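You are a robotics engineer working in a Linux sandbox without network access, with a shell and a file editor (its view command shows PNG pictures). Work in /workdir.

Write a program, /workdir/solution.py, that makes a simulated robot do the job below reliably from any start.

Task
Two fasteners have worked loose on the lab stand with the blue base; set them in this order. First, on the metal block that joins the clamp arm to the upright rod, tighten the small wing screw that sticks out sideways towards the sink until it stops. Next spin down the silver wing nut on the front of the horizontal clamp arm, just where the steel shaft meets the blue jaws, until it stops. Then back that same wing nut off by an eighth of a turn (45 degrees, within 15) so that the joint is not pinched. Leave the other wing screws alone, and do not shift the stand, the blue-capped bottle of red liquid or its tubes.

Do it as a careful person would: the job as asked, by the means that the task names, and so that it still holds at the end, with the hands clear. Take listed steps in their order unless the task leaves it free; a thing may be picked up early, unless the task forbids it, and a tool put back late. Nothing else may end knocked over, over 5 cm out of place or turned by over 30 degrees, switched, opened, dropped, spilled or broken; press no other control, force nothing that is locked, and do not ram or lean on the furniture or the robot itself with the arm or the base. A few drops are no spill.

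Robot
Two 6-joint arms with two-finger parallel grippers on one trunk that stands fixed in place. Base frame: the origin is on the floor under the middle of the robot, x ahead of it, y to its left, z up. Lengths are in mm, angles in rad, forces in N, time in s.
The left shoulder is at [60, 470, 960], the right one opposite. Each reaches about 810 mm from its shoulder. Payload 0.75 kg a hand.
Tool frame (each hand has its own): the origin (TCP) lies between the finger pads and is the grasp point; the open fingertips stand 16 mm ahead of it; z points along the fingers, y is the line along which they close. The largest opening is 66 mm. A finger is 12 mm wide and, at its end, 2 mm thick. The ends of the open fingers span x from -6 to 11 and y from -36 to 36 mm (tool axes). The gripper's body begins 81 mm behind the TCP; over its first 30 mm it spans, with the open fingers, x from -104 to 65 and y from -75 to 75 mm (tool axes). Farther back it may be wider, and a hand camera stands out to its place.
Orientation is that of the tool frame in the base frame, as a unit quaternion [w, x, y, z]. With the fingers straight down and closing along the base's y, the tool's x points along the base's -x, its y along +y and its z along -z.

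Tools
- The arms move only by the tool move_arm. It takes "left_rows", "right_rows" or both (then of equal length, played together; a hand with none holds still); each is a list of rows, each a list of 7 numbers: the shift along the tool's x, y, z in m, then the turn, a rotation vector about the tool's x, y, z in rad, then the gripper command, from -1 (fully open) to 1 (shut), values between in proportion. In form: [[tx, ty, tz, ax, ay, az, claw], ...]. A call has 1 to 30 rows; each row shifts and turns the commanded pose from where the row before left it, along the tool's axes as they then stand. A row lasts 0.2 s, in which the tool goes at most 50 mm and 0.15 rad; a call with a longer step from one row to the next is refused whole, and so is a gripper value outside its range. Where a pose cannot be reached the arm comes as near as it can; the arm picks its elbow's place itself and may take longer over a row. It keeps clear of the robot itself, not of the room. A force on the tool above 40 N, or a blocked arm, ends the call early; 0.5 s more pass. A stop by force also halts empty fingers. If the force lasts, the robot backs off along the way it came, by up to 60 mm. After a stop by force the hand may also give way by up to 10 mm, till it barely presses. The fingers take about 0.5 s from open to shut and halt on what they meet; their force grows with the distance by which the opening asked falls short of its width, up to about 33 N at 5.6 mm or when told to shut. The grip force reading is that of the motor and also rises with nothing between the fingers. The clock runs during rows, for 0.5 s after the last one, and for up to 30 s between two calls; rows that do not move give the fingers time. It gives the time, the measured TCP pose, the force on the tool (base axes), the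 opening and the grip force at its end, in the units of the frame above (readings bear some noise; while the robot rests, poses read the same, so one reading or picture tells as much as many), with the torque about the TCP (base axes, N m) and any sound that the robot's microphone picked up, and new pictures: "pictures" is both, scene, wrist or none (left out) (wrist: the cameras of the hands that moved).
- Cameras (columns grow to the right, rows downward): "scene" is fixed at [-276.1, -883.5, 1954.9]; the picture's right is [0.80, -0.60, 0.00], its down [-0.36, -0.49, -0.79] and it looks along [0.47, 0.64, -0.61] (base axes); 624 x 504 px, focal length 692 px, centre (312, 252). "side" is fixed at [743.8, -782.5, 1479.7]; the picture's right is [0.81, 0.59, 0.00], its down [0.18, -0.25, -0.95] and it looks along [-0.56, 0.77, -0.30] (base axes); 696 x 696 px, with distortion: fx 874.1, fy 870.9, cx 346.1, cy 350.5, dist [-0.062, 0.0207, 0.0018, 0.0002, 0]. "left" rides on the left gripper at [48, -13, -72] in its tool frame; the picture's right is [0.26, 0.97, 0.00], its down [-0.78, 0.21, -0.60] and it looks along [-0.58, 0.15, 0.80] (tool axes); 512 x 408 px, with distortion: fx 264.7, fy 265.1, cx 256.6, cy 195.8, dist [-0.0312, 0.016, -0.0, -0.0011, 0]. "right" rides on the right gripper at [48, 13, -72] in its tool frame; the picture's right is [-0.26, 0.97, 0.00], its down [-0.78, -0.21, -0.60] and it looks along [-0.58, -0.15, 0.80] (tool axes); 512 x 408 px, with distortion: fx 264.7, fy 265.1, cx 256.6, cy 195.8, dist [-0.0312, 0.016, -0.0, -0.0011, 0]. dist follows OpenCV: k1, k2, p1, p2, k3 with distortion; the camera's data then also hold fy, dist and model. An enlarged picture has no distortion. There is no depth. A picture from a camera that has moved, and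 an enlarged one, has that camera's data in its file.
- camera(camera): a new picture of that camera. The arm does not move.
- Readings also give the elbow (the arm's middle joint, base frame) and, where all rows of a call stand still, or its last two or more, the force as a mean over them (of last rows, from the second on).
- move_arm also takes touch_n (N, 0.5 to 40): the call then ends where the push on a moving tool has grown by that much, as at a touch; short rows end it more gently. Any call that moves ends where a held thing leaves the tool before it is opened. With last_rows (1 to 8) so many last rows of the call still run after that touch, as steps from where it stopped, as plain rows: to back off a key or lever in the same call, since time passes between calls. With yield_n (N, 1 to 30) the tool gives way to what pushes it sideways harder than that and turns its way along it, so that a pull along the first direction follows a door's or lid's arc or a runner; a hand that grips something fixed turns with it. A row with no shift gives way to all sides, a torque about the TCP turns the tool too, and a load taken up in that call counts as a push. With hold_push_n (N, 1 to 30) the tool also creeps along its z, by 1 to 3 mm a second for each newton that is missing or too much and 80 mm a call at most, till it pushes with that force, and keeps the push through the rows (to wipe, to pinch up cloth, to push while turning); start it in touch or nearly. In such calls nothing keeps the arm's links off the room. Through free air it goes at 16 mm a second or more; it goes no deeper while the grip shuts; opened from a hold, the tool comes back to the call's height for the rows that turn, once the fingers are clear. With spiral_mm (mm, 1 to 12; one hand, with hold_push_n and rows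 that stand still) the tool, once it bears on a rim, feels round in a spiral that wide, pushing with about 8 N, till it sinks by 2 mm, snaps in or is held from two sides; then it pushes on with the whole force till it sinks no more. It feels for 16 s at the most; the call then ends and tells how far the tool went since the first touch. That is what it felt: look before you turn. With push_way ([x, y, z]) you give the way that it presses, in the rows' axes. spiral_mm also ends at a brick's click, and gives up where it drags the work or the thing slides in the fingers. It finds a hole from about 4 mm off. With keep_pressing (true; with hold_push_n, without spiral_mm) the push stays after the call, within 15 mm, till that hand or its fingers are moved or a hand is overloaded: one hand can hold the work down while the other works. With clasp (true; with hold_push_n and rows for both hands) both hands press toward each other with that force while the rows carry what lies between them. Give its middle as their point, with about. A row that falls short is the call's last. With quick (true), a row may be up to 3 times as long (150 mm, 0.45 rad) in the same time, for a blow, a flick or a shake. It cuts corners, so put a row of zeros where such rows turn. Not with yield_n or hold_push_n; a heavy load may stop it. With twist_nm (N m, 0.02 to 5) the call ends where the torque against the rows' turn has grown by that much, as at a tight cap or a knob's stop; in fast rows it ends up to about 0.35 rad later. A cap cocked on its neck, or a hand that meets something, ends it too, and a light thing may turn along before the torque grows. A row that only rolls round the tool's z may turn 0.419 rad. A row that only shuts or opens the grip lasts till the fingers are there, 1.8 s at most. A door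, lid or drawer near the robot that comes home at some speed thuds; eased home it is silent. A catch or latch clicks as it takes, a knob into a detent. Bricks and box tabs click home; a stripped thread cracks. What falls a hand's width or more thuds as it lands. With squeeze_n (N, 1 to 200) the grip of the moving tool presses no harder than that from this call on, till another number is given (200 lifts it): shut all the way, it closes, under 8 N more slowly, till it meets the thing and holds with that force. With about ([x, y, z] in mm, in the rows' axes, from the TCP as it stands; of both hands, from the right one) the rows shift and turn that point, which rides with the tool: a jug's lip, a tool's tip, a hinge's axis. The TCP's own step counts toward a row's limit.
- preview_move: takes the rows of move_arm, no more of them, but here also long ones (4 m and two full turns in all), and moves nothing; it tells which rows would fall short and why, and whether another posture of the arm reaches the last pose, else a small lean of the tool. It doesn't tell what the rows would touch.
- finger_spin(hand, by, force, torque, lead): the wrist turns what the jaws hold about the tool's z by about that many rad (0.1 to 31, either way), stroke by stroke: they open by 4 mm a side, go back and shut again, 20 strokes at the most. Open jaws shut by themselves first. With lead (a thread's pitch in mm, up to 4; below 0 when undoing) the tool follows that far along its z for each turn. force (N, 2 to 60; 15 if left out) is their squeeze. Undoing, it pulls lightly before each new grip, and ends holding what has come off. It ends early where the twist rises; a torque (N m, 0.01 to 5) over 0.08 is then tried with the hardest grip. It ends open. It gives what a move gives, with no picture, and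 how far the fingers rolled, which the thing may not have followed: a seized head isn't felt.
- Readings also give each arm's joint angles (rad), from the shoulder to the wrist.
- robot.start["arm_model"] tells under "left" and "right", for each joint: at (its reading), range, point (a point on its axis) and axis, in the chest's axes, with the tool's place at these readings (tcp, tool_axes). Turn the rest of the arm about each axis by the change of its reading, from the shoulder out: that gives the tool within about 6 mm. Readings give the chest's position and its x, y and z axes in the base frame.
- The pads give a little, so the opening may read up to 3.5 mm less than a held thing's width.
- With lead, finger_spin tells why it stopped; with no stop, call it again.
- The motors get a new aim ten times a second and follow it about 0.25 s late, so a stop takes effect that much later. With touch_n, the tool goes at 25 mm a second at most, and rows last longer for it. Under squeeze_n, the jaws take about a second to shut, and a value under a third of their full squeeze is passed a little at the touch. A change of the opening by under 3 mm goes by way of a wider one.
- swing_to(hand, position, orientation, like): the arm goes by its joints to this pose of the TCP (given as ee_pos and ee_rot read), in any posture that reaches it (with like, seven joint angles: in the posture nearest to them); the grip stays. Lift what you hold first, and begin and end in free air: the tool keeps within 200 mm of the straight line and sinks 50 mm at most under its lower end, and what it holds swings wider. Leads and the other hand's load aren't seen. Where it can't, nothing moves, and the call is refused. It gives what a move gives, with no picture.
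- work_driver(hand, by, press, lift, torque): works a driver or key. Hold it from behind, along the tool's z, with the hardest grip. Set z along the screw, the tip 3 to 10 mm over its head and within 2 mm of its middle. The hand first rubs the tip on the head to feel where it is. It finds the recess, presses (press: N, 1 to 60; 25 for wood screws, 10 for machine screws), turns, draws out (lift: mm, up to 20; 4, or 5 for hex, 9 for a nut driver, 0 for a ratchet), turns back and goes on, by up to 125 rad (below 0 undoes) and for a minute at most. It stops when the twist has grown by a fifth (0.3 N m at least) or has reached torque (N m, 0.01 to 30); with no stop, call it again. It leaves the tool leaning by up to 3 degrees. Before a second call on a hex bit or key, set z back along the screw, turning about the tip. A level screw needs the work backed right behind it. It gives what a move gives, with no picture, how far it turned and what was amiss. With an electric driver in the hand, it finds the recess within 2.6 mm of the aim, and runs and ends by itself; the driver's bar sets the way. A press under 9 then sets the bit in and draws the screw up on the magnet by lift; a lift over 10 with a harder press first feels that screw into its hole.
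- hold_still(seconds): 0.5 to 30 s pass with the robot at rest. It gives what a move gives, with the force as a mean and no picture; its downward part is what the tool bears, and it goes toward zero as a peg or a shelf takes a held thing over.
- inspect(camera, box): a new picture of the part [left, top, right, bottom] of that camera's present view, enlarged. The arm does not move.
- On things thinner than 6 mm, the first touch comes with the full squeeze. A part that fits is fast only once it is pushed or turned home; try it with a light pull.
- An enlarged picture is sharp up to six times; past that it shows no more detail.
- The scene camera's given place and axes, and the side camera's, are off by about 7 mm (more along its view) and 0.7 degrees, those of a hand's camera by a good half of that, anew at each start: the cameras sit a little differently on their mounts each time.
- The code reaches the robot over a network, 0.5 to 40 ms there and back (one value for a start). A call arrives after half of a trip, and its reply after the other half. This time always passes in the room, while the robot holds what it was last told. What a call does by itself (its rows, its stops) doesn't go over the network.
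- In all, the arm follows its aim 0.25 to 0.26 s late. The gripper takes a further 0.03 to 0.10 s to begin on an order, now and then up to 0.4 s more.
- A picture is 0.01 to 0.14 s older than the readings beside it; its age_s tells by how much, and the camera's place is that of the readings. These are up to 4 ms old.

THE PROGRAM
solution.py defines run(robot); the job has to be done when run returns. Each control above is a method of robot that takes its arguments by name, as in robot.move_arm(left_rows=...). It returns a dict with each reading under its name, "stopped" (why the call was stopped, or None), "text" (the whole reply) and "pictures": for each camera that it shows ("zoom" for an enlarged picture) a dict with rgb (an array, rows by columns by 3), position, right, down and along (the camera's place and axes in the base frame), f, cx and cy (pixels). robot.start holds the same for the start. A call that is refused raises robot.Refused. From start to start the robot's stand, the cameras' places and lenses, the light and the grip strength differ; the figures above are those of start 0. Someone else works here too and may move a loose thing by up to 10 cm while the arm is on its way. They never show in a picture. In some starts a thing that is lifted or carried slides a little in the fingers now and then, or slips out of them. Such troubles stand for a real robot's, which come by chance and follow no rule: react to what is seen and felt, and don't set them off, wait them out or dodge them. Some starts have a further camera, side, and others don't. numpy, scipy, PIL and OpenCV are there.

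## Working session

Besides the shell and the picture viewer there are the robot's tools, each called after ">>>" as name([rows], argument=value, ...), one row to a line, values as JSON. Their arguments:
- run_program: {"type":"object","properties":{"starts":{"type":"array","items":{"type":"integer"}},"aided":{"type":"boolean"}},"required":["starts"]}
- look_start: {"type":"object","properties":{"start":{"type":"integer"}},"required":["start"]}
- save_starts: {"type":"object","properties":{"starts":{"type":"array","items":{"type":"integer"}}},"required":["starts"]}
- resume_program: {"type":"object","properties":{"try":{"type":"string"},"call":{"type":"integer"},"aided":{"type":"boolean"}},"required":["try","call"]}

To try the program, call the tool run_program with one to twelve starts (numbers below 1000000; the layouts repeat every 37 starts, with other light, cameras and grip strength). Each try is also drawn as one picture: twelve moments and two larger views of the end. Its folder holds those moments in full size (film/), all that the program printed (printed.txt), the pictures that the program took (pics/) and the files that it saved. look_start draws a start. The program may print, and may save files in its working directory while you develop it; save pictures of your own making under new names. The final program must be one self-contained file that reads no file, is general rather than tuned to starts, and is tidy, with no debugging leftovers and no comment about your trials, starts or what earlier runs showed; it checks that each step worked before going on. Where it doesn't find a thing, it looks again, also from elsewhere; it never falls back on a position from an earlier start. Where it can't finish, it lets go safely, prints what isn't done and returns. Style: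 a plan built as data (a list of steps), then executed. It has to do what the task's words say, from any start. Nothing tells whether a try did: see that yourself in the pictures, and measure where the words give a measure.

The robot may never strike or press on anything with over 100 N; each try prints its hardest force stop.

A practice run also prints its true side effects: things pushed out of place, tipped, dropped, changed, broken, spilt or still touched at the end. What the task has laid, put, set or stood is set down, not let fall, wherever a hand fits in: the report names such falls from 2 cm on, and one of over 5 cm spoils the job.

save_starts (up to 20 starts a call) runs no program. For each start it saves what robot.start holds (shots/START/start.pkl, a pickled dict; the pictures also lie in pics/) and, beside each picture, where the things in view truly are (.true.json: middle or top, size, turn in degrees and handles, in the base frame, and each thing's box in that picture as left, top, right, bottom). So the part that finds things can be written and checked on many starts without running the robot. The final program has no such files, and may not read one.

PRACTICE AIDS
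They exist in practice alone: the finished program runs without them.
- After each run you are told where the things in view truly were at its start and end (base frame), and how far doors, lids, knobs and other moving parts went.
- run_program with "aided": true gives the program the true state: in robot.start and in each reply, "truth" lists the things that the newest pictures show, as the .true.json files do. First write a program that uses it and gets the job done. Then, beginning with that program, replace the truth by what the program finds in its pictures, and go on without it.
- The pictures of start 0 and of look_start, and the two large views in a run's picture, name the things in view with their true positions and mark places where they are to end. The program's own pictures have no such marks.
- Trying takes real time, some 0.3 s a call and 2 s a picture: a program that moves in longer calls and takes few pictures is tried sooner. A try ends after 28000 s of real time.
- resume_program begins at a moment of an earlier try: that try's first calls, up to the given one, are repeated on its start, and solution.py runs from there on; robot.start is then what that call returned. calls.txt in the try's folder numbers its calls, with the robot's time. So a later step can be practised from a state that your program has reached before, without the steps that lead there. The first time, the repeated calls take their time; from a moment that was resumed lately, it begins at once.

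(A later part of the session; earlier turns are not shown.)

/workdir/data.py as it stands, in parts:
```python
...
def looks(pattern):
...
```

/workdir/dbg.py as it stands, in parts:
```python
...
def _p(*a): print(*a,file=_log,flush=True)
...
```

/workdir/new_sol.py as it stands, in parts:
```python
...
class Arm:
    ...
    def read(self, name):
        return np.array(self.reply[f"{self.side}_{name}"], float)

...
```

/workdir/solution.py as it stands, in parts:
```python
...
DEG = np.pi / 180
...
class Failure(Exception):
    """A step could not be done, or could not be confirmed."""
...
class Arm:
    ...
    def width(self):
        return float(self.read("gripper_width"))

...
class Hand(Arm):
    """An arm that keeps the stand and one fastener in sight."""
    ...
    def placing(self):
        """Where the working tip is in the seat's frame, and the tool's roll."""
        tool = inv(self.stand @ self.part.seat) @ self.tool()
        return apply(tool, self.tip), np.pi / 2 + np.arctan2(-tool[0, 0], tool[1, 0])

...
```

>>> run_program(starts=[7,34,19,36], aided=true)

```text
start 7: the program ran to its end; ended at 206 s after 192 calls; force stops 0; side effects: none; picture: runs/016_start7/film.png
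truly, at the start (base frame, mm): boss head wing screw middle [499.0, -9.0, 1075.0], turned to 50.0 degrees (shut 0.0, open 180.0); clamp shaft wing nut middle [474.0, 110.0, 1076.0], turned to 100.0 degrees (shut 0.0, open 180.0); tube clamp lever middle [474.0, 364.0, 1010.0], turned to -0.0 degrees (shut 0.0, open 70.0); pump direction switch middle [513.0, 355.0, 1039.0], turned to 0.0 degrees (shut -25.0, open 25.0); green crocodile clip middle [532.0, 297.0, 1131.0], turned -89.0 degrees; pump inlet tube middle [465.0, 377.0, 933.0]; pump track shoe middle [484.0, 305.0, 995.0], slid to -0.0 (shut 0.0, open 6.0); tube connector middle [446.0, 371.0, 907.0], turned -53.0 degrees; flow cell middle [495.0, 253.0, 1086.0], turned -89.0 degrees; yellow crocodile clip middle [488.0, 220.0, 1140.0], turned -89.0 degrees; pump rotor middle [487.0, 306.0, 962.0], turned to -0.0 degrees (shut 0.0, open 360.0); pump speed knob middle [539.0, 283.0, 1041.0], turned to 124.1 degrees (shut 0.0, open 270.0); sponge middle [500.0, -600.0, 916.0]; feed tube middle [419.0, 231.0, 947.0]; green test lead middle [633.0, 486.0, 1064.0]; peristaltic pump middle [564.0, 330.0, 982.0], turned -73.0 degrees
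truly, at the end (base frame, mm): boss head wing screw middle [499.0, -9.0, 1075.0], turned to -0.0 degrees (shut 0.0, open 180.0); clamp shaft wing nut middle [474.0, 109.0, 1076.0], turned to 43.2 degrees (shut 0.0, open 180.0); tube clamp lever middle [474.0, 364.0, 1010.0], turned to -0.0 degrees (shut 0.0, open 70.0); green crocodile clip middle [532.0, 297.0, 1131.0], turned -89.0 degrees; pump track shoe middle [484.0, 305.0, 995.0], slid to -0.0 (shut 0.0, open 6.0); flow cell middle [496.0, 253.0, 1086.0], turned -89.0 degrees; pump rotor middle [487.0, 306.0, 962.0], turned to 0.0 degrees (shut 0.0, open 360.0); yellow crocodile clip middle [488.0, 220.0, 1140.0], turned -89.0 degrees; pump speed knob middle [539.0, 283.0, 1041.0], turned to 124.1 degrees (shut 0.0, open 270.0); feed tube middle [419.0, 231.0, 947.0]; sponge middle [500.0, -600.0, 916.0]; green test lead middle [633.0, 486.0, 1064.0]; tube connector middle [452.0, 172.0, 1069.0], turned 161.0 degrees; peristaltic pump middle [564.0, 330.0, 982.0], turned -73.0 degrees; cell feed line middle [487.0, 228.0, 976.0]; clamp jaw middle [506.0, 183.0, 1077.0], turned to 0.0 degrees (shut 0.0, open 8.0)
truly, parts that move: boss head wing screw turns from 0 (shut) to 180 (open) degrees: 50 at the start, -0 to 50.7 on the way, -0 at the end; clamp shaft wing nut turns from 0 (shut) to 180 (open) degrees: 100 at the start, -0 to 100 on the way, 43.2 at the end; tube clamp lever turns from 0 (shut) to 70 (open) degrees: -0 at the start, -0 to -0 on the way, -0 at the end; pump direction switch turns from -25 (shut) to 25 (open) degrees: 0 at the start, 0 to 0 on the way, 0 at the end; pump track shoe slides from 0 (shut) to 6 (open) mm: -0 at the start, -0 to -0 on the way, -0 at the end; pump rotor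 turns from 0 (shut) to 360 (open) degrees: -0 at the start, -0 to -0 on the way, 0 at the end; pump speed knob turns from 0 (shut) to 270 (open) degrees: 124.1 at the start, 124.1 to 124.1 on the way, 124.1 at the end; stand clamp slides from 0 (shut) to 250 (open) mm: -56.5 at the start, -56.5 to -56.5 on the way, -56.5 at the end
Done: find the wing screw on the boss head.
Done: tighten the wing screw until it stops.
Done: take the right hand clear.
Done: find the wing nut on the clamp arm.
Done: spin the wing nut down until it stops.
The wing nut is 41 degrees off its stop.
Done: back the wing nut off by an eighth of a turn.
Done: take the left hand clear.

start 34: the program ran to its end; ended at 197 s after 176 calls; force stops 0; side effects: none; picture: runs/016_start34/film.png
truly, at the start (base frame, mm): boss head wing screw middle [449.0, -9.0, 1075.0], turned to 50.0 degrees (shut 0.0, open 180.0); clamp shaft wing nut middle [424.0, 110.0, 1076.0], turned to 100.0 degrees (shut 0.0, open 180.0); green crocodile clip middle [482.0, 297.0, 1131.0], turned -89.0 degrees; flow cell middle [445.0, 253.0, 1086.0], turned -89.0 degrees; tube connector middle [396.0, 371.0, 907.0], turned -53.0 degrees; pump speed knob middle [489.0, 283.0, 1041.0], turned to 124.1 degrees (shut 0.0, open 270.0); yellow crocodile clip middle [438.0, 220.0, 1140.0], turned -89.0 degrees; green test lead middle [583.0, 486.0, 1064.0]; sponge middle [450.0, -600.0, 916.0]; peristaltic pump middle [514.0, 330.0, 982.0], turned -73.0 degrees; tube connector middle [402.0, 172.0, 1069.0], turned 161.0 degrees; feed tube middle [369.0, 231.0, 947.0]; return line middle [490.0, 199.0, 1154.0]; clamp jaw middle [456.0, 183.0, 1077.0], turned to 0.0 degrees (shut 0.0, open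 8.0); used beaker middle [550.0, -370.0, 947.0], turned -90.0 degrees; suction tube middle [430.0, 134.0, 1128.0]
truly, at the end (base frame, mm): boss head wing screw middle [449.0, -9.0, 1075.0], turned to -0.0 degrees (shut 0.0, open 180.0); clamp shaft wing nut middle [424.0, 109.0, 1076.0], turned to 47.7 degrees (shut 0.0, open 180.0); green crocodile clip middle [482.0, 297.0, 1131.0], turned -89.0 degrees; flow cell middle [446.0, 253.0, 1086.0], turned -89.0 degrees; pump speed knob middle [489.0, 283.0, 1041.0], turned to 124.1 degrees (shut 0.0, open 270.0); yellow crocodile clip middle [438.0, 220.0, 1140.0], turned -89.0 degrees; green test lead middle [583.0, 486.0, 1064.0]; peristaltic pump middle [514.0, 330.0, 982.0], turned -73.0 degrees; sponge middle [450.0, -600.0, 916.0]; feed tube middle [369.0, 231.0, 947.0]; tube connector middle [402.0, 172.0, 1069.0], turned 161.0 degrees; return line middle [490.0, 198.0, 1154.0]; clamp jaw middle [456.0, 183.0, 1077.0], turned to 0.0 degrees (shut 0.0, open 8.0); used beaker middle [550.0, -370.0, 947.0], turned -90.0 degrees; suction tube middle [431.0, 134.0, 1128.0]; clamp wing screw middle [471.0, 151.0, 1078.0], turned to 0.2 degrees (shut 0.0, open 360.0)
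truly, parts that move: boss head wing screw turns from 0 (shut) to 180 (open) degrees: 50 at the start, -0 to 51.6 on the way, -0 at the end; clamp shaft wing nut turns from 0 (shut) to 180 (open) degrees: 100 at the start, -0 to 100 on the way, 47.7 at the end; pump speed knob turns from 0 (shut) to 270 (open) degrees: 124.1 at the start, 124.1 to 124.1 on the way, 124.1 at the end; clamp jaw turns from 0 (shut) to 8 (open) degrees: 0 at the start, 0 to 0 on the way, 0 at the end; clamp wing screw turns from 0 (shut) to 360 (open) degrees: 0.2 at the start, 0.2 to 0.2 on the way, 0.2 at the end; pump track shoe slides from 0 (shut) to 6 (open) mm: -0 at the start, -0 to -0 on the way, -0 at the end; pump rotor turns from 0 (shut) to 360 (open) degrees: -0 at the start, -0 to -0 on the way, -0 at the end; stand clamp slides from 0 (shut) to 250 (open) mm: -56.5 at the start, -56.5 to -56.5 on the way, -56.5 at the end
Done: find the wing screw on the boss head.
Done: tighten the wing screw until it stops.
Done: take the right hand clear.
Done: find the wing nut on the clamp arm.
Done: spin the wing nut down until it stops.
The wing nut is 47 degrees off its stop.
Done: back the wing nut off by an eighth of a turn.
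Done: take the left hand clear.

start 19: the program ran to its end; ended at 203 s after 181 calls; force stops 0; side effects: none; picture: runs/016_start19/film.png
truly, at the start (base frame, mm): boss head wing screw middle [499.0, -9.0, 1075.0], turned to 50.0 degrees (shut 0.0, open 180.0); clamp shaft wing nut middle [474.0, 110.0, 1076.0], turned to 100.0 degrees (shut 0.0, open 180.0); tube clamp lever middle [474.0, 364.0, 1010.0], turned to -0.0 degrees (shut 0.0, open 70.0); green crocodile clip middle [532.0, 297.0, 1131.0], turned -89.0 degrees; pump track shoe middle [484.0, 305.0, 995.0], slid to -0.0 (shut 0.0, open 6.0); tube connector middle [446.0, 371.0, 907.0], turned -53.0 degrees; flow cell middle [495.0, 253.0, 1086.0], turned -89.0 degrees; pump rotor middle [487.0, 306.0, 962.0], turned to -0.0 degrees (shut 0.0, open 360.0); yellow crocodile clip middle [488.0, 220.0, 1140.0], turned -89.0 degrees; pump speed knob middle [539.0, 283.0, 1041.0], turned to 124.1 degrees (shut 0.0, open 270.0); sponge middle [500.0, -600.0, 916.0]; feed tube middle [419.0, 231.0, 947.0]; green test lead middle [633.0, 486.0, 1064.0]; peristaltic pump middle [564.0, 330.0, 982.0], turned -73.0 degrees; clamp jaw middle [506.0, 183.0, 1077.0], turned to 0.0 degrees (shut 0.0, open 8.0); return line middle [540.0, 199.0, 1154.0]
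truly, at the end (base frame, mm): boss head wing screw middle [499.0, -9.0, 1075.0], turned to -0.0 degrees (shut 0.0, open 180.0); clamp shaft wing nut middle [474.0, 109.0, 1076.0], turned to 48.9 degrees (shut 0.0, open 180.0); tube clamp lever middle [474.0, 364.0, 1010.0], turned to -0.0 degrees (shut 0.0, open 70.0); green crocodile clip middle [532.0, 297.0, 1131.0], turned -89.0 degrees; pump track shoe middle [484.0, 305.0, 995.0], slid to -0.0 (shut 0.0, open 6.0); tube connector middle [446.0, 371.0, 907.0], turned -53.0 degrees; flow cell middle [496.0, 253.0, 1086.0], turned -89.0 degrees; pump rotor middle [487.0, 306.0, 962.0], turned to 0.0 degrees (shut 0.0, open 360.0); yellow crocodile clip middle [488.0, 220.0, 1140.0], turned -89.0 degrees; pump speed knob middle [539.0, 283.0, 1041.0], turned to 124.1 degrees (shut 0.0, open 270.0); feed tube middle [419.0, 231.0, 947.0]; sponge middle [500.0, -600.0, 916.0]; green test lead middle [633.0, 486.0, 1064.0]; tube connector middle [452.0, 172.0, 1069.0], turned 161.0 degrees; peristaltic pump middle [564.0, 330.0, 982.0], turned -73.0 degrees; clamp jaw middle [506.0, 183.0, 1077.0], turned to 0.0 degrees (shut 0.0, open 8.0)
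truly, parts that move: boss head wing screw turns from 0 (shut) to 180 (open) degrees: 50 at the start, -0 to 50.1 on the way, -0 at the end; clamp shaft wing nut turns from 0 (shut) to 180 (open) degrees: 100 at the start, -0 to 100 on the way, 48.9 at the end; tube clamp lever turns from 0 (shut) to 70 (open) degrees: -0 at the start, -0 to -0 on the way, -0 at the end; pump track shoe slides from 0 (shut) to 6 (open) mm: -0 at the start, -0 to -0 on the way, -0 at the end; pump rotor turns from 0 (shut) to 360 (open) degrees: -0 at the start, -0 to -0 on the way, 0 at the end; pump speed knob turns from 0 (shut) to 270 (open) degrees: 124.1 at the start, 124.1 to 124.1 on the way, 124.1 at the end; clamp jaw turns from 0 (shut) to 8 (open) degrees: 0 at the start, 0 to 0 on the way, 0 at the end; stand clamp slides from 0 (shut) to 250 (open) mm: -56.5 at the start, -56.5 to -56.5 on the way, -56.5 at the end
Done: find the wing screw on the boss head.
Done: tighten the wing screw until it stops.
Done: take the right hand clear.
Done: find the wing nut on the clamp arm.
Done: spin the wing nut down until it stops.
The wing nut is 48 degrees off its stop.
Done: back the wing nut off by an eighth of a turn.
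Done: take the left hand clear.

start 36: the program ran to its end; ended at 185 s after 170 calls; force stops 0; side effects: none; picture: runs/016_start36/film.png
truly, at the start (base frame, mm): boss head wing screw middle [449.0, -9.0, 1075.0], turned to 50.0 degrees (shut 0.0, open 180.0); clamp shaft wing nut middle [424.0, 110.0, 1076.0], turned to 100.0 degrees (shut 0.0, open 180.0); tube clamp lever middle [424.0, 364.0, 1010.0], turned to -0.0 degrees (shut 0.0, open 70.0); green crocodile clip middle [482.0, 297.0, 1131.0], turned -89.0 degrees; pump track shoe middle [434.0, 305.0, 995.0], slid to -0.0 (shut 0.0, open 6.0); pump inlet tube middle [415.0, 377.0, 933.0]; flow cell middle [445.0, 253.0, 1086.0], turned -89.0 degrees; tube connector middle [396.0, 371.0, 907.0], turned -53.0 degrees; pump rotor middle [437.0, 306.0, 962.0], turned to -0.0 degrees (shut 0.0, open 360.0); yellow crocodile clip middle [438.0, 220.0, 1140.0], turned -89.0 degrees; green test lead middle [583.0, 486.0, 1064.0]; sponge middle [450.0, -600.0, 916.0]; peristaltic pump middle [514.0, 330.0, 982.0], turned -73.0 degrees; feed tube middle [369.0, 231.0, 947.0]; return line middle [490.0, 199.0, 1154.0]; clamp jaw middle [456.0, 183.0, 1077.0], turned to 0.0 degrees (shut 0.0, open 8.0)
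truly, at the end (base frame, mm): boss head wing screw middle [449.0, -9.0, 1075.0], turned to -0.0 degrees (shut 0.0, open 180.0); clamp shaft wing nut middle [424.0, 109.0, 1076.0], turned to 46.9 degrees (shut 0.0, open 180.0); tube clamp lever middle [424.0, 364.0, 1010.0], turned to -0.0 degrees (shut 0.0, open 70.0); green crocodile clip middle [482.0, 297.0, 1131.0], turned -89.0 degrees; pump inlet tube middle [415.0, 377.0, 933.0]; pump track shoe middle [434.0, 305.0, 995.0], slid to -0.0 (shut 0.0, open 6.0); flow cell middle [446.0, 253.0, 1086.0], turned -89.0 degrees; tube connector middle [396.0, 371.0, 907.0], turned -53.0 degrees; pump rotor middle [437.0, 306.0, 962.0], turned to 0.0 degrees (shut 0.0, open 360.0); yellow crocodile clip middle [438.0, 220.0, 1140.0], turned -89.0 degrees; green test lead middle [583.0, 486.0, 1064.0]; peristaltic pump middle [514.0, 330.0, 982.0], turned -73.0 degrees; sponge middle [450.0, -600.0, 916.0]; feed tube middle [369.0, 231.0, 947.0]; tube connector middle [402.0, 172.0, 1069.0], turned 161.0 degrees; return line middle [490.0, 198.0, 1154.0]
truly, parts that move: boss head wing screw turns from 0 (shut) to 180 (open) degrees: 50 at the start, -0 to 50.6 on the way, -0 at the end; clamp shaft wing nut turns from 0 (shut) to 180 (open) degrees: 100 at the start, -0 to 100 on the way, 46.9 at the end; tube clamp lever turns from 0 (shut) to 70 (open) degrees: -0 at the start, -0 to -0 on the way, -0 at the end; pump track shoe slides from 0 (shut) to 6 (open) mm: -0 at the start, -0 to -0 on the way, -0 at the end; pump rotor turns from 0 (shut) to 360 (open) degrees: -0 at the start, -0 to -0 on the way, 0 at the end; clamp jaw turns from 0 (shut) to 8 (open) degrees: 0 at the start, 0 to 0 on the way, 0 at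 the end; stand clamp slides from 0 (shut) to 250 (open) mm: -56.5 at the start, -56.5 to -56.5 on the way, -56.5 at the end; clamp wing screw turns from 0 (shut) to 360 (open) degrees: 0.2 at the start, 0.2 to 0.2 on the way, 0.2 at the end
Done: find the wing screw on the boss head.
Done: tighten the wing screw until it stops.
Done: take the right hand clear.
Done: find the wing nut on the clamp arm.
Done: spin the wing nut down until it stops.
The wing nut is 48 degrees off its stop.
Done: back the wing nut off by an eighth of a turn.
Done: take the left hand clear.
```

```bash
cd /workdir && cat runs/016_start7/log.txt | sed -e 's/F \[[^]]*\]//; s/lean \[[^]]*\]//; s/  */ /g'; cat runs/016_start19/log.txt | sed -e 's/F \[[^]]*\]//; s/lean \[[^]]*\]//; s/seat.*//; s/  */ /g' | tail -n +14
```

```text
cal 0.79 [ 50. 10.3 -71.6]
survey 0.48 [ 512.9 19.4 1086.8]
mid 0.48 [ 517.2 17.9 1083.9]
01 t=19 q=0.43 goal [ 0. 0. -45.] tip [ 6.2 1.1 -47.9] roll -0 wing -51.1 (0.45) err -1.1 w 65.6 seat [ 514. -21.2 1080.5]
02 t=24 q=0.45 goal [ 0. 0. -30.] tip [ 3.2 0.8 -29.7] roll 128 wing -50.3 (0.51) err -0.3 w 19.8 seat [ 513.5 -21.8 1080.3]
03 t=30 q=0.44 goal [ 0. 0. -10.] tip [-4.5 1.2 -9.6] roll 129 wing -50.3 (0.58) err -0.3 w 19.8 seat [ 513.2 -21.5 1079.8]
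04 t=35 q=0.47 goal [ 0. 0. -2.5] tip [ 0.4 -0.3 -2.3] roll 129 wing -50.7 (0.61) err -0.7 w 19.8 seat [ 512.7 -21.5 1079.6]
05 t=38 q=0.43 goal [0. 0. 5.] tip [0.9 0.4 5. ] roll 129 wing -50.6 (0.57) err -0.6 w 19.8 seat [ 512.7 -21.4 1079.5]
[3.2 -0.15] [3.2 -0.15] [3.2 -0.12] [3.2 -0.06] [3.2 -0.19] [3.2 -0.16] [3.1 -0.00] [3.1 -0.05] [3.4 -0.31] [4.6 -0.35] [5.9 -0.23] 06 t=54 q=0.42 goal [0. 0. 5.] tip [0.9 1. 5.6] roll 194 wing 1.3 (0.54) err 1.3 w 5.9 seat [ 512.9 -22.4 1079.1]
07 t=59 q=0.40 goal [ 0.9 1. -30. ] tip [-17.9 3.4 -26.9] roll 196 wing 0.9 (0.51) err 0.9 w 19.9 seat [ 514.6 -22.1 1080.2]
cal 0.79 [ 53.7 -14. -73. ]
survey 0.45 [ 496.9 -13. 1097.1]
mid 0.47 [ 485.4 -6.3 1087.2]
08 t=91 q=0.52 goal [ 0. 0. -45.] tip [ 3. 2.4 -45.2] roll -1 wing -74.1 (0.47) err 0.9 w 66.0 seat [ 461.4 84.6 1081.8]
09 t=94 q=0.48 goal [ 8.1 -13. -30. ] tip [ -3.2 -6.7 -28.1] roll -44 wing -75.8 (0.48) err -0.8 w 50.0 seat [ 460.8 85.6 1081.1]
10 t=100 q=0.47 goal [ 8.1 -13. -10. ] tip [ 11.9 -11.1 -9.8] roll -45 wing -75.7 (0.72) err -0.7 w 50.0 seat [ 460.8 86.8 1080.9]
11 t=106 q=0.49 goal [ -5.6 -11. -2.5] tip [ -4.1 -10.2 -1.8] roll -45 wing -75.9 (0.48) err -0.9 w 50.0 seat [ 460.2 87.7 1080.6]
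12 t=111 q=0.49 goal [ -5.6 -11. -2.5] tip [ -5.2 -11. -2.2] roll -45 wing -76.0 (0.46) err -1.0 w 50.0 seat [ 460. 87.8 1080.5]
13 t=116 q=0.49 goal [ -5.6 -11. 2.7] tip [ -3.9 -11. 2.7] roll -45 wing -76.0 (0.48) err -1.0 w 50.0 seat [ 459.7 88.1 1080.4]
14 t=119 q=0.48 goal [ -5.6 -11. 2.7] tip [ -5.2 -10.7 2.4] roll -46 wing -76.1 (0.46) err -1.1 w 50.0 seat [ 459.8 88.2 1080.2]
15 t=121 q=0.44 goal [ 3.2 -11.7 2.7] tip [ 1.2 -13. 2.9] roll -45 wing -63.8 (0.43) err -1.2 w 50.4 seat [ 460.1 88. 1080.2]
16 t=123 q=0.42 goal [ 6.7 -12.5 2.7] tip [ 4.3 -14.3 3. ] roll -45 wing -56.0 (0.41) err -1.3 w 50.3 seat [ 460. 87.9 1080.2]
17 t=126 q=0.43 goal [ 8.4 -12. 2.7] tip [ 6.7 -13.7 3.2] roll -43 wing -45.6 (0.40) err -2.0 w 50.4 seat [ 460. 87.8 1080.2]
18 t=128 q=0.44 goal [ 10.4 -10.3 2.7] tip [ 9.5 -12.2 3.7] roll -32 wing -33.5 (0.43) err -1.6 w 50.4 seat [ 460.1 87.9 1079.6]
19 t=131 q=0.48 goal [12.4 -7.8 2.7] tip [12.7 -9.1 4.4] roll -19 wing -15.5 (0.47) err -2.0 w 50.3 seat [ 459.9 88.1 1080.1]
20 t=134 q=0.49 goal [14.5 -4.4 2.7] tip [14. -6.5 4.7] roll -10 wing -2.7 (0.49) err -0.7 w 50.4 seat [ 459.9 88.1 1079.8]
21 t=136 q=0.48 goal [15.3 -2.1 2.7] tip [14.4 -5.8 4.7] roll -10 wing 0.3 (0.50) err -0.9 w 50.4 seat [ 459.8 88.2 1079.7]
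22 t=138 q=0.50 goal [15. -0.2 2.7] tip [15.1 -3.3 4.7] roll -10 wing 16.5 (0.50) err -0.7 w 50.5 seat [ 459.9 88.4 1079.9]
23 t=140 q=0.47 goal [15.2 1.4 2.7] tip [14.7 -2.1 4.8] roll -9 wing 24.3 (0.45) err -0.7 w 50.5 seat [ 459.9 88.3 1080. ]
24 t=142 q=0.49 goal [14.8 2.8 2.7] tip [14.5 -1.9 5.4] roll -10 wing 23.4 (0.46) err -1.6 w 50.8 seat [ 459.6 88.3 1080.1]
25 t=144 q=0.50 goal [14. 3.7 2.7] tip [14.4 -1.9 5.8] roll -10 wing 23.3 (0.45) err -1.7 w 50.6 seat [ 459.7 88.4 1080.1]
26 t=146 q=0.49 goal [13.1 4.8 2.7] tip [14.1 -1.8 6.4] roll -10 wing 23.0 (0.40) err -2.0 w 50.9 seat [ 459.9 88.4 1079.8]
27 t=152 q=0.45 goal [ 15.5 -3.9 -30. ] tip [ 17.8 -7.7 -29.9] roll -11 wing 26.3 (0.44) err 1.3 w 50.0 seat [ 461.2 85.8 1081.6]
28 t=154 q=0.52 goal [-12.6 -8.6 -30. ] tip [ -5.8 -7.9 -28.3] roll 25 wing 22.5 (0.47) err -2.5 w 50.0 seat [ 459.6 85.5 1079.8]
29 t=160 q=0.52 goal [-12.6 -8.6 -10. ] tip [-13.9 -6.6 -8.7] roll 26 wing 24.2 (0.49) err -0.8 w 50.0 seat [ 459.2 86.4 1079.2]
30 t=166 q=0.54 goal [ -9.5 -13. -2.5] tip [ -9.3 -13. -2.3] roll 27 wing 23.8 (0.49) err -1.2 w 50.0 seat [ 459.2 86.9 1078.9]
31 t=171 q=0.53 goal [ -9.5 -13. 5.7] tip [ -9.8 -11.8 5. ] roll 26 wing 23.6 (0.48) err -1.4 w 49.9 seat [ 459.1 87.2 1078.3]
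32 t=174 q=0.52 goal [-13.5 -5.6 5.7] tip [-12.9 -7.9 7.9] roll 10 wing 16.1 (0.44) err -1.3 w 50.3 seat [ 458.7 87. 1078. ]
33 t=176 q=0.52 goal [-14.4 -4.5 5.7] tip [-15.1 -7.1 7.3] roll 9 wing 10.4 (0.45) err -1.4 w 50.3 seat [ 459. 87. 1078.1]
34 t=178 q=0.53 goal [-14.9 -3.5 5.7] tip [-14.5 -5.6 7. ] roll 10 wing 3.9 (0.49) err -0.5 w 50.4 seat [ 459.1 86.9 1077.7]
35 t=180 q=0.53 goal [-15.2 -2.3 5.7] tip [-14.7 -5.4 7. ] roll 10 wing 3.0 (0.50) err -0.3 w 50.4 seat [ 459. 87. 1077.7]
36 t=183 q=0.53 goal [-15. -0.8 5.7] tip [-14.7 -3.7 7.4] roll 10 wing -6.2 (0.51) err 0.2 w 50.3 seat [ 459.1 87.1 1077.7]
37 t=185 q=0.52 goal [-15.4 -0.7 5.7] tip [-14.8 -3.6 7.4] roll 10 wing -6.9 (0.48) err -0.3 w 50.4 seat [ 459.1 87.1 1077.7]
38 t=187 q=0.53 goal [-14.9 0.6 5.7] tip [-14.8 -2.4 7.4] roll 10 wing -13.4 (0.51) err -0.2 w 50.4 seat [ 459.4 87.1 1077.6]
39 t=189 q=0.53 goal [-15.4 -0.5 5.7] tip [-16.7 -2.3 7.1] roll 10 wing -13.0 (0.53) err 0.3 w 50.2 seat [ 458.9 87.2 1077.9]
40 t=191 q=0.52 goal [-14.9 0.8 5.7] tip [-15.7 -1.5 7.5] roll 10 wing -19.0 (0.48) err -0.8 w 50.3 seat [ 458.9 87.4 1077.8]
41 t=198 q=0.49 goal [-17. -5.4 -30. ] tip [-23.7 -6.3 -27.2] roll 11 wing -17.8 (0.45) err 0.4 w 50.0 seat [ 459.5 85.1 1079.8]
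08 t=95 q=0.46 goal [ 0. 0. -45.] tip [ -1.3 2.5 -35.6] roll 1 wing -73.8 (0.40) err 1.2 w 66.0 
09 t=98 q=0.46 goal [ 8.1 -12.9 -30. ] tip [ -1.2 -7.1 -29.3] roll -44 wing -75.2 (0.44) err -0.2 w 49.9 
10 t=104 q=0.43 goal [ 8.1 -12.9 -10. ] tip [ 5.7 -11.9 -9. ] roll -45 wing -75.8 (0.55) err -0.8 w 49.9 
11 t=110 q=0.44 goal [ -5.5 -11.1 -2.5] tip [ -6.6 -12.4 -3.2] roll -45 wing -75.6 (0.42) err -0.6 w 49.9 
12 t=115 q=0.43 goal [ -5.5 -11.1 2.7] tip [ -4.7 -11.7 2.6] roll -45 wing -76.1 (0.43) err -1.1 w 50.2 
13 t=117 q=0.42 goal [ 3.2 -11.7 2.7] tip [ -0.3 -12.3 2.7] roll -45 wing -67.2 (0.41) err -1.4 w 50.4 
14 t=120 q=0.41 goal [ 5.9 -12.4 2.7] tip [ 3.8 -13.4 2.5] roll -45 wing -52.2 (0.40) err -0.2 w 50.4 
15 t=122 q=0.42 goal [ 9.2 -11.4 2.7] tip [ 6.2 -11.5 3.2] roll -38 wing -37.4 (0.42) err -0.6 w 50.7 
16 t=125 q=0.44 goal [11.8 -8.7 2.7] tip [10.6 -9.2 3.5] roll -23 wing -16.8 (0.49) err -1.4 w 50.2 
17 t=128 q=0.43 goal [14.4 -4.6 2.7] tip [13.1 -5.5 3.7] roll -10 wing 1.2 (0.50) err -1.2 w 50.4 
18 t=130 q=0.45 goal [15.3 -1.4 2.7] tip [14.7 -3.2 4.4] roll -10 wing 18.2 (0.48) err -0.3 w 50.4 
19 t=132 q=0.43 goal [15.1 1.7 2.7] tip [15. -1.9 5.1] roll -9 wing 25.1 (0.44) err 0.1 w 50.7 
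20 t=134 q=0.46 goal [14.7 2.9 2.7] tip [14.6 -2. 6.2] roll -10 wing 25.4 (0.45) err 0.4 w 50.7 
21 t=137 q=0.45 goal [13.8 4. 2.7] tip [14.5 -1.8 6.7] roll -10 wing 25.4 (0.43) err 0.4 w 51.0 
22 t=139 q=0.46 goal [12.9 5.1 2.7] tip [14.6 -1.7 6.7] roll -10 wing 24.8 (0.44) err -0.2 w 51.2 
23 t=145 q=0.45 goal [ 17.5 -3.8 -30. ] tip [ 17.8 -3.3 -28.9] roll -11 wing 25.2 (0.45) err 0.2 w 49.9 
24 t=148 q=0.50 goal [-12.7 -8.5 -30. ] tip [ -8.3 -10.3 -29.7] roll 24 wing 22.9 (0.51) err -2.1 w 49.9 
25 t=154 q=0.52 goal [-12.7 -8.5 -10. ] tip [-11.6 -10. -10.8] roll 26 wing 25.1 (0.54) err 0.1 w 49.9 
26 t=160 q=0.52 goal [ -9.7 -12.8 -2.5] tip [ -9.4 -12.5 -1.4] roll 25 wing 22.8 (0.50) err -2.2 w 49.9 
27 t=165 q=0.50 goal [ -9.7 -12.8 5.7] tip [-10.5 -12.8 5.5] roll 26 wing 23.7 (0.49) err -1.3 w 49.9 
28 t=168 q=0.49 goal [-13.5 -5.7 5.7] tip [-14.7 -7.6 6.6] roll 10 wing 13.1 (0.50) err 0.1 w 50.2 
29 t=170 q=0.48 goal [-14.7 -4. 5.7] tip [-14.9 -6.8 7.2] roll 10 wing 9.2 (0.46) err -0.6 w 50.4 
30 t=172 q=0.48 goal [-14.8 -1.9 5.7] tip [-15.4 -5.3 7.6] roll 10 wing 0.6 (0.45) err -1.0 w 50.4 
31 t=175 q=0.49 goal [-15.3 -1.7 5.7] tip [-15.4 -5.1 7.6] roll 10 wing 0.0 (0.45) err -0.5 w 50.4 
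32 t=177 q=0.49 goal [-15. -0.3 5.7] tip [-15.8 -3.6 7.4] roll 10 wing -7.8 (0.46) err -0.1 w 50.4 
33 t=179 q=0.48 goal [-15.4 -1. 5.7] tip [-15.8 -3.4 7.2] roll 10 wing -8.8 (0.44) err -0.2 w 50.4 
34 t=181 q=0.48 goal [-14.9 0.4 5.7] tip [-16. -2.6 7.2] roll 10 wing -12.7 (0.47) err 0.4 w 50.4 
35 t=184 q=0.48 goal [-15.4 -0.8 5.7] tip [-16.1 -2.6 7.5] roll 10 wing -13.1 (0.47) err 0.2 w 50.2 
36 t=186 q=0.47 goal [-14.9 0.6 5.7] tip [-15.9 -2.2 7.5] roll 10 wing -15.9 (0.47) err -0.3 w 50.2 
37 t=188 q=0.49 goal [-14.4 2. 5.7] tip [-15.2 -0.7 7.7] roll 10 wing -24.7 (0.49) err -0.9 w 50.4 
38 t=194 q=0.50 goal [-17.6 -3.3 -30. ] tip [-17.2 -3.3 -29.5] roll 10 wing -23.6 (0.53) err 0.3 w 49.9 
```

```bash
cd /workdir && python3 - <<'E'
import json,glob,collections
D=collections.defaultdict(list)
for s in list(range(39))+[74]:
    p={}
    for f in glob.glob(f'shots/{s}/pics/*.true.json'):
        t=json.load(open(f));t=t if isinstance(t,list) else t.get('things',t)
        for x in t:
            if 'wing' in x['name'] and 'clamp wing' not in x['name']: p[x['name'][:4]]=tuple(round(v) for v in x.get('middle'))
    D[p.get('boss',p.get('clam'))].append(s)
for k,v in D.items(): print(k,v)
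E
```

```text
Traceback (most recent call last):
  File "<stdin>", line 8, in <module>
TypeError: 'NoneType' object is not iterable
```

```bash
cd /workdir && python3 - <<'E'
import json,glob,collections
D=collections.defaultdict(list)
for s in list(range(39))+[74]:
    p={}
    for f in glob.glob(f'shots/{s}/pics/*.true.json'):
        t=json.load(open(f));t=t if isinstance(t,list) else t.get('things',t)
        for x in t:
            if 'wing' in x['name'] and 'clamp wing' not in x['name']:
                if s==0 and not p: print(x)
                p[x['name'][:4]]=tuple(round(v) for v in [v for v in x.values() if isinstance(v,list) and len(v)==3][0])
    D[p.get('boss',p.get('clam'))].append(s)
for k,v in D.items(): print(k,v)
E
```

```text
{'name': 'boss head wing screw', 'centre': [449.0, -59.0, 1075.0], 'handles': [[449.0, -61.0, 1075.0]], 'moves': 'turns', 'axis': [0.02, -1.0, 0.0], 'pivot': [449.0, -39.0, 1075.0], 'now': 50.0, 'shut_open': [0.0, 180.0], 'box': [532, 498, 554, 521]}
(449, -59, 1075) [0, 3, 6, 9, 12, 15, 18, 37, 74]
(499, -9, 1075) [1, 4, 7, 10, 13, 16, 19, 21, 38]
(449, -9, 1075) [2, 5, 8, 11, 14, 17, 20, 22, 23, 24, 25, 26, 27, 28, 29, 30, 31, 32, 33, 34, 35, 36]
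```

```bash
cd /workdir && cat > inj.py <<'E'
_done=set()
def _look2(h,*a,_o=Hand.look,**k):
    before=h.angle
    _o(h,*a,**k)
    p,r=h.placing();key=None
    if h.side=='right' and h.width()<10: key='pinch'
    elif h.side=='right' and 'pinch' in _done and p[2]>3: key='in'
    elif h.side=='left' and p[2]>0 and h.tight is None and h.angle>-40*DEG: key='push'
    elif h.side=='left' and p[2]>0 and h.tight is not None and h.angle<h.tight-15*DEG: key='back'
    if key and key not in _done:
        _done.add(key);h.angle=before;_p('INJECT',key);raise Failure('injected '+key)
Hand.look=_look2
E
cat src/[1-5]*.py dbg.py inj.py > solution.py
```

```text
(no output)
```

>>> run_program(starts=[9,10,11], aided=true)

```text
start 9: the program ran to its end; ended at 336 s after 291 calls; force stops 0; side effects: none; picture: runs/017_start9/film.png
truly, at the start (base frame, mm): boss head wing screw middle [449.0, -59.0, 1075.0], turned to 50.0 degrees (shut 0.0, open 180.0); clamp shaft wing nut middle [424.0, 60.0, 1076.0], turned to 100.0 degrees (shut 0.0, open 180.0); tube clamp lever middle [424.0, 314.0, 1010.0], turned to -0.0 degrees (shut 0.0, open 70.0); green crocodile clip middle [482.0, 247.0, 1131.0], turned -89.0 degrees; pump inlet tube middle [415.0, 327.0, 933.0]; green test lead middle [583.0, 436.0, 1064.0]; pump track shoe middle [434.0, 255.0, 995.0], slid to -0.0 (shut 0.0, open 6.0); tube connector middle [396.0, 321.0, 907.0], turned -53.0 degrees; flow cell middle [445.0, 203.0, 1086.0], turned -89.0 degrees; pump rotor middle [437.0, 256.0, 962.0], turned to -0.0 degrees (shut 0.0, open 360.0); pump speed knob middle [489.0, 233.0, 1041.0], turned to 124.1 degrees (shut 0.0, open 270.0); yellow crocodile clip middle [438.0, 170.0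, 1140.0], turned -89.0 degrees; used beaker middle [550.0, -420.0, 947.0], turned -90.0 degrees; sponge middle [450.0, -650.0, 916.0]; peristaltic pump middle [514.0, 280.0, 982.0], turned -73.0 degrees; red bottle cap middle [565.0, -260.0, 1040.0], turned -175.0 degrees
truly, at the end (base frame, mm): boss head wing screw middle [449.0, -59.0, 1075.0], turned to -0.0 degrees (shut 0.0, open 180.0); clamp shaft wing nut middle [424.0, 59.0, 1076.0], turned to 43.8 degrees (shut 0.0, open 180.0); tube clamp lever middle [424.0, 314.0, 1010.0], turned to -0.0 degrees (shut 0.0, open 70.0); green crocodile clip middle [482.0, 247.0, 1131.0], turned -89.0 degrees; green test lead middle [583.0, 436.0, 1064.0]; pump track shoe middle [434.0, 255.0, 995.0], slid to -0.0 (shut 0.0, open 6.0); flow cell middle [446.0, 203.0, 1086.0], turned -89.0 degrees; pump rotor middle [437.0, 256.0, 962.0], turned to 0.0 degrees (shut 0.0, open 360.0); pump speed knob middle [489.0, 233.0, 1041.0], turned to 124.1 degrees (shut 0.0, open 270.0); yellow crocodile clip middle [438.0, 170.0, 1140.0], turned -89.0 degrees; used beaker middle [550.0, -420.0, 947.0], turned -90.0 degrees; peristaltic pump middle [514.0, 280.0, 982.0], turned -73.0 degrees; sponge middle [450.0, -650.0, 916.0]; red bottle cap middle [565.0, -260.0, 1040.0], turned -175.0 degrees; feed tube middle [369.0, 181.0, 947.0]; tube connector middle [402.0, 122.0, 1069.0], turned 161.0 degrees
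truly, parts that move: boss head wing screw turns from 0 (shut) to 180 (open) degrees: 50 at the start, -0 to 50.6 on the way, -0 at the end; clamp shaft wing nut turns from 0 (shut) to 180 (open) degrees: 100 at the start, -0 to 100 on the way, 43.8 at the end; tube clamp lever turns from 0 (shut) to 70 (open) degrees: -0 at the start, -0 to -0 on the way, -0 at the end; pump track shoe slides from 0 (shut) to 6 (open) mm: -0 at the start, -0 to -0 on the way, -0 at the end; pump rotor turns from 0 (shut) to 360 (open) degrees: -0 at the start, -0 to -0 on the way, 0 at the end; pump speed knob turns from 0 (shut) to 270 (open) degrees: 124.1 at the start, 124.1 to 124.1 on the way, 124.1 at the end; stand clamp slides from 0 (shut) to 250 (open) mm: -56.5 at the start, -56.5 to -56.5 on the way, -56.5 at the end; clamp wing screw turns from 0 (shut) to 360 (open) degrees: 0.2 at the start, 0.2 to 0.2 on the way, 0.2 at the end
Done: find the wing screw on the boss head.
Could not tighten the wing screw until it stops: injected pinch.
Could not tighten the wing screw until it stops: injected in.
Done: tighten the wing screw until it stops.
Done: take the right hand clear.
Done: find the wing nut on the clamp arm.
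Could not spin the wing nut down until it stops: injected push.
Done: spin the wing nut down until it stops.
Could not back the wing nut off by an eighth of a turn: injected back.
The wing nut is 43 degrees off its stop.
Done: back the wing nut off by an eighth of a turn.
Done: take the left hand clear.

start 10: the program ran to its end; ended at 346 s after 297 calls; force stops 0; side effects: none; picture: runs/017_start10/film.png
truly, at the start (base frame, mm): boss head wing screw middle [499.0, -9.0, 1075.0], turned to 50.0 degrees (shut 0.0, open 180.0); clamp shaft wing nut middle [474.0, 110.0, 1076.0], turned to 100.0 degrees (shut 0.0, open 180.0); tube clamp lever middle [474.0, 364.0, 1010.0], turned to -0.0 degrees (shut 0.0, open 70.0); pump direction switch middle [513.0, 355.0, 1039.0], turned to 0.0 degrees (shut -25.0, open 25.0); green crocodile clip middle [532.0, 297.0, 1131.0], turned -89.0 degrees; pump inlet tube middle [465.0, 377.0, 933.0]; pump track shoe middle [484.0, 305.0, 995.0], slid to -0.0 (shut 0.0, open 6.0); tube connector middle [446.0, 371.0, 907.0], turned -53.0 degrees; flow cell middle [495.0, 253.0, 1086.0], turned -89.0 degrees; pump rotor middle [487.0, 306.0, 962.0], turned to -0.0 degrees (shut 0.0, open 360.0); yellow crocodile clip middle [488.0, 220.0, 1140.0], turned -89.0 degrees; pump speed knob middle [539.0, 283.0, 1041.0], turned to 124.1 degrees (shut 0.0, open 270.0); sponge middle [500.0, -600.0, 916.0]; feed tube middle [419.0, 231.0, 947.0]; green test lead middle [633.0, 486.0, 1064.0]; peristaltic pump middle [564.0, 330.0, 982.0], turned -73.0 degrees
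truly, at the end (base frame, mm): boss head wing screw middle [499.0, -9.0, 1075.0], turned to -0.0 degrees (shut 0.0, open 180.0); clamp shaft wing nut middle [474.0, 109.0, 1076.0], turned to 45.2 degrees (shut 0.0, open 180.0); tube clamp lever middle [474.0, 364.0, 1010.0], turned to -0.0 degrees (shut 0.0, open 70.0); pump direction switch middle [513.0, 355.0, 1039.0], turned to 0.0 degrees (shut -25.0, open 25.0); green crocodile clip middle [532.0, 297.0, 1131.0], turned -89.0 degrees; pump inlet tube middle [465.0, 377.0, 933.0]; pump track shoe middle [484.0, 305.0, 995.0], slid to -0.0 (shut 0.0, open 6.0); tube connector middle [446.0, 371.0, 907.0], turned -53.0 degrees; flow cell middle [496.0, 253.0, 1086.0], turned -89.0 degrees; pump rotor middle [487.0, 306.0, 962.0], turned to 0.0 degrees (shut 0.0, open 360.0); yellow crocodile clip middle [488.0, 220.0, 1140.0], turned -89.0 degrees; pump speed knob middle [539.0, 283.0, 1041.0], turned to 124.1 degrees (shut 0.0, open 270.0); feed tube middle [419.0, 231.0, 947.0]; sponge middle [500.0, -600.0, 916.0]; green test lead middle [633.0, 486.0, 1064.0]; tube connector middle [452.0, 172.0, 1069.0], turned 161.0 degrees
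truly, parts that move: boss head wing screw turns from 0 (shut) to 180 (open) degrees: 50 at the start, -0 to 50 on the way, -0 at the end; clamp shaft wing nut turns from 0 (shut) to 180 (open) degrees: 100 at the start, -0 to 100 on the way, 45.2 at the end; tube clamp lever turns from 0 (shut) to 70 (open) degrees: -0 at the start, -0 to -0 on the way, -0 at the end; pump direction switch turns from -25 (shut) to 25 (open) degrees: 0 at the start, 0 to 0 on the way, 0 at the end; pump track shoe slides from 0 (shut) to 6 (open) mm: -0 at the start, -0 to -0 on the way, -0 at the end; pump rotor turns from 0 (shut) to 360 (open) degrees: -0 at the start, -0 to -0 on the way, 0 at the end; pump speed knob turns from 0 (shut) to 270 (open) degrees: 124.1 at the start, 124.1 to 124.1 on the way, 124.1 at the end; stand clamp slides from 0 (shut) to 250 (open) mm: -56.5 at the start, -56.5 to -56.5 on the way, -56.5 at the end
Done: find the wing screw on the boss head.
Could not tighten the wing screw until it stops: injected pinch.
Could not tighten the wing screw until it stops: injected in.
Done: tighten the wing screw until it stops.
Done: take the right hand clear.
Done: find the wing nut on the clamp arm.
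Could not spin the wing nut down until it stops: injected push.
Done: spin the wing nut down until it stops.
Could not back the wing nut off by an eighth of a turn: injected back.
The wing nut is 46 degrees off its stop.
Done: back the wing nut off by an eighth of a turn.
Done: take the left hand clear.

start 11: the program ran to its end; ended at 339 s after 292 calls; force stops 0; side effects: none; picture: runs/017_start11/film.png
truly, at the start (base frame, mm): boss head wing screw middle [449.0, -9.0, 1075.0], turned to 50.0 degrees (shut 0.0, open 180.0); clamp shaft wing nut middle [424.0, 110.0, 1076.0], turned to 100.0 degrees (shut 0.0, open 180.0); tube clamp lever middle [424.0, 364.0, 1010.0], turned to -0.0 degrees (shut 0.0, open 70.0); green crocodile clip middle [482.0, 297.0, 1131.0], turned -89.0 degrees; pump track shoe middle [434.0, 305.0, 995.0], slid to -0.0 (shut 0.0, open 6.0); pump inlet tube middle [415.0, 377.0, 933.0]; flow cell middle [445.0, 253.0, 1086.0], turned -89.0 degrees; tube connector middle [396.0, 371.0, 907.0], turned -53.0 degrees; pump rotor middle [437.0, 306.0, 962.0], turned to -0.0 degrees (shut 0.0, open 360.0); pump speed knob middle [489.0, 283.0, 1041.0], turned to 124.1 degrees (shut 0.0, open 270.0); yellow crocodile clip middle [438.0, 220.0, 1140.0], turned -89.0 degrees; green test lead middle [583.0, 486.0, 1064.0]; sponge middle [450.0, -600.0, 916.0]; peristaltic pump middle [514.0, 330.0, 982.0], turned -73.0 degrees; feed tube middle [369.0, 231.0, 947.0]; return line middle [490.0, 199.0, 1154.0]
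truly, at the end (base frame, mm): boss head wing screw middle [449.0, -9.0, 1075.0], turned to -0.0 degrees (shut 0.0, open 180.0); clamp shaft wing nut middle [424.0, 109.0, 1076.0], turned to 44.9 degrees (shut 0.0, open 180.0); tube clamp lever middle [424.0, 364.0, 1010.0], turned to -0.0 degrees (shut 0.0, open 70.0); green crocodile clip middle [482.0, 297.0, 1131.0], turned -89.0 degrees; pump track shoe middle [434.0, 305.0, 995.0], slid to -0.0 (shut 0.0, open 6.0); flow cell middle [446.0, 253.0, 1086.0], turned -89.0 degrees; tube connector middle [396.0, 371.0, 907.0], turned -53.0 degrees; pump rotor middle [437.0, 306.0, 962.0], turned to 0.0 degrees (shut 0.0, open 360.0); pump speed knob middle [489.0, 283.0, 1041.0], turned to 124.1 degrees (shut 0.0, open 270.0); yellow crocodile clip middle [438.0, 220.0, 1140.0], turned -89.0 degrees; green test lead middle [583.0, 486.0, 1064.0]; sponge middle [450.0, -600.0, 916.0]; peristaltic pump middle [514.0, 330.0, 982.0], turned -73.0 degrees; feed tube middle [369.0, 231.0, 947.0]; tube connector middle [402.0, 172.0, 1069.0], turned 161.0 degrees; cell feed line middle [437.0, 228.0, 976.0]
truly, parts that move: boss head wing screw turns from 0 (shut) to 180 (open) degrees: 50 at the start, -0 to 51.1 on the way, -0 at the end; clamp shaft wing nut turns from 0 (shut) to 180 (open) degrees: 100 at the start, -0 to 100 on the way, 44.9 at the end; tube clamp lever turns from 0 (shut) to 70 (open) degrees: -0 at the start, -0 to -0 on the way, -0 at the end; pump track shoe slides from 0 (shut) to 6 (open) mm: -0 at the start, -0 to -0 on the way, -0 at the end; pump rotor turns from 0 (shut) to 360 (open) degrees: -0 at the start, -0 to -0 on the way, 0 at the end; pump speed knob turns from 0 (shut) to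 270 (open) degrees: 124.1 at the start, 124.1 to 124.1 on the way, 124.1 at the end; clamp jaw turns from 0 (shut) to 8 (open) degrees: 0 at the start, 0 to 0 on the way, 0 at the end; stand clamp slides from 0 (shut) to 250 (open) mm: -56.5 at the start, -56.5 to -56.5 on the way, -56.5 at the end
Done: find the wing screw on the boss head.
Could not tighten the wing screw until it stops: injected pinch.
Could not tighten the wing screw until it stops: injected in.
Done: tighten the wing screw until it stops.
Done: take the right hand clear.
Done: find the wing nut on the clamp arm.
Could not spin the wing nut down until it stops: injected push.
Done: spin the wing nut down until it stops.
Could not back the wing nut off by an eighth of a turn: injected back.
The wing nut is 44 degrees off its stop.
Done: back the wing nut off by an eighth of a turn.
Done: take the left hand clear.
```

```bash
cd /workdir && python3 - <<'E'
import pickle,glob,numpy as np,re
for r in sorted(glob.glob('runs/01[67]_*')):
    D=pickle.load(open(r+'/looks.pkl','rb'));t=open(r+'/log.txt').read()
    print(r,len(D),'min q %.2f fit %.2f'%(min(d['q'] for d in D),min(d['fit'] for d in D)),'survey',re.findall(r'survey (\S+)',t),'mid',re.findall(r'mid (\S+)',t))
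    print('    first close looks',[re.sub(' +',' ',x) for x in re.findall(r'-45\.\] tip (\[.*?\])',t)])
E
cat src/[1-5]*.py | awk 'length>100{print NR": "$0}'; cat src/[1-5]*.py | wc; python3 -m pyflakes new_sol.py 2>&1 | head
```

```text
runs/016_start19 38 min q 0.41 fit 0.40 survey ['0.51', '0.46'] mid ['0.55', '0.41']
    first close looks ['[ -0.3 -4.8 -50.2]', '[ -1.3 2.5 -35.6]']
runs/016_start34 36 min q 0.42 fit 0.39 survey ['0.49', '0.47'] mid ['0.50', '0.47']
    first close looks ['[ 2.4 -2.6 -49.3]', '[ -0.4 -2.8 -47.8]']
runs/016_start36 36 min q 0.40 fit 0.36 survey ['0.51', '0.43'] mid ['0.53', '0.44']
    first close looks ['[ 0.4 -4.1 -51.3]', '[ 2.9 0.2 -45.5]']
runs/016_start7 41 min q 0.40 fit 0.40 survey ['0.48', '0.45'] mid ['0.48', '0.47']
    first close looks ['[ 6.2 1.1 -47.9]', '[ 3. 2.4 -45.2]']
runs/017_start10 54 min q 0.44 fit 0.40 survey ['0.54', '0.53', '0.53', '0.46', '0.48', '0.55'] mid ['0.56', '0.56', '0.55', '0.50', '0.48', '0.49']
    first close looks ['[ 4.1 -0.7 -51.8]', '[ 4.4 -2.2 -50.5]', '[ 4.6 -2.3 -48.3]', '[ -1.6 0.5 -47. ]', '[ -3. -1.1 -46.2]', '[ -3.2 -1.1 -46.4]']
runs/017_start11 56 min q 0.41 fit 0.42 survey ['0.52', '0.49', '0.54', '0.47', '0.53', '0.51'] mid ['0.51', '0.53', '0.54', '0.49', '0.47', '0.49']
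    first close looks ['[ 2.9 2.4 -50.2]', '[ 2.8 2.5 -51. ]', '[ 4.5 2. -51.2]', '[ -6.1 -6.1 -46.1]', '[ -4.7 -5.4 -46.9]', '[ -5.2 -5.8 -45.1]']
runs/017_start9 56 min q 0.43 fit 0.43 survey ['0.53', '0.50', '0.55', '0.52', '0.52', '0.48'] mid ['0.53', '0.53', '0.53', '0.51', '0.49', '0.49']
    first close looks ['[ 4.4 -2.6 -47.6]', '[ 3.8 -2.8 -48.7]', '[ 3.8 -2.6 -47. ]', '[ 3.3 -2.8 -46.4]', '[ 1.1 -1.3 -46.6]', '[ 0.9 -3.4 -44.1]']
241:         """For each outline point: the way to the edges near it, their pull, and how well one fits."""
254:         vote = (at >= before) * (at > after) * strength * parallel * np.exp(-0.5 * (way / reach) ** 2)
297:     """The poses around this one at which the shape's outline best runs along the picture's edges."""
334:             np.concatenate([np.full(len(points), weight / len(points)) for weight, points in groups]))
474:             self.reply = self.robot.move_arm(**{f"{self.side}_rows": np.array(rows).tolist()}, **options)
484:         return [shift(way * k / count) @ self.aim @ turn(spin * k / count) for k in range(1, count + 1)]
509:             self.leads = np.clip(self.leads + 0.5 * led * (wanted - self.joints()), -3 * LAG, 3 * LAG)
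820:             print(f"The {hand.part.name} is {(hand.tight - hand.angle) / DEG:.0f} degrees off its stop.")
822:     raise Failure(f"the {hand.part.name} is {(hand.tight - hand.angle) / DEG:.0f} degrees off its stop")
    877    4916   39286
python3.13: No module named pyflakes
```

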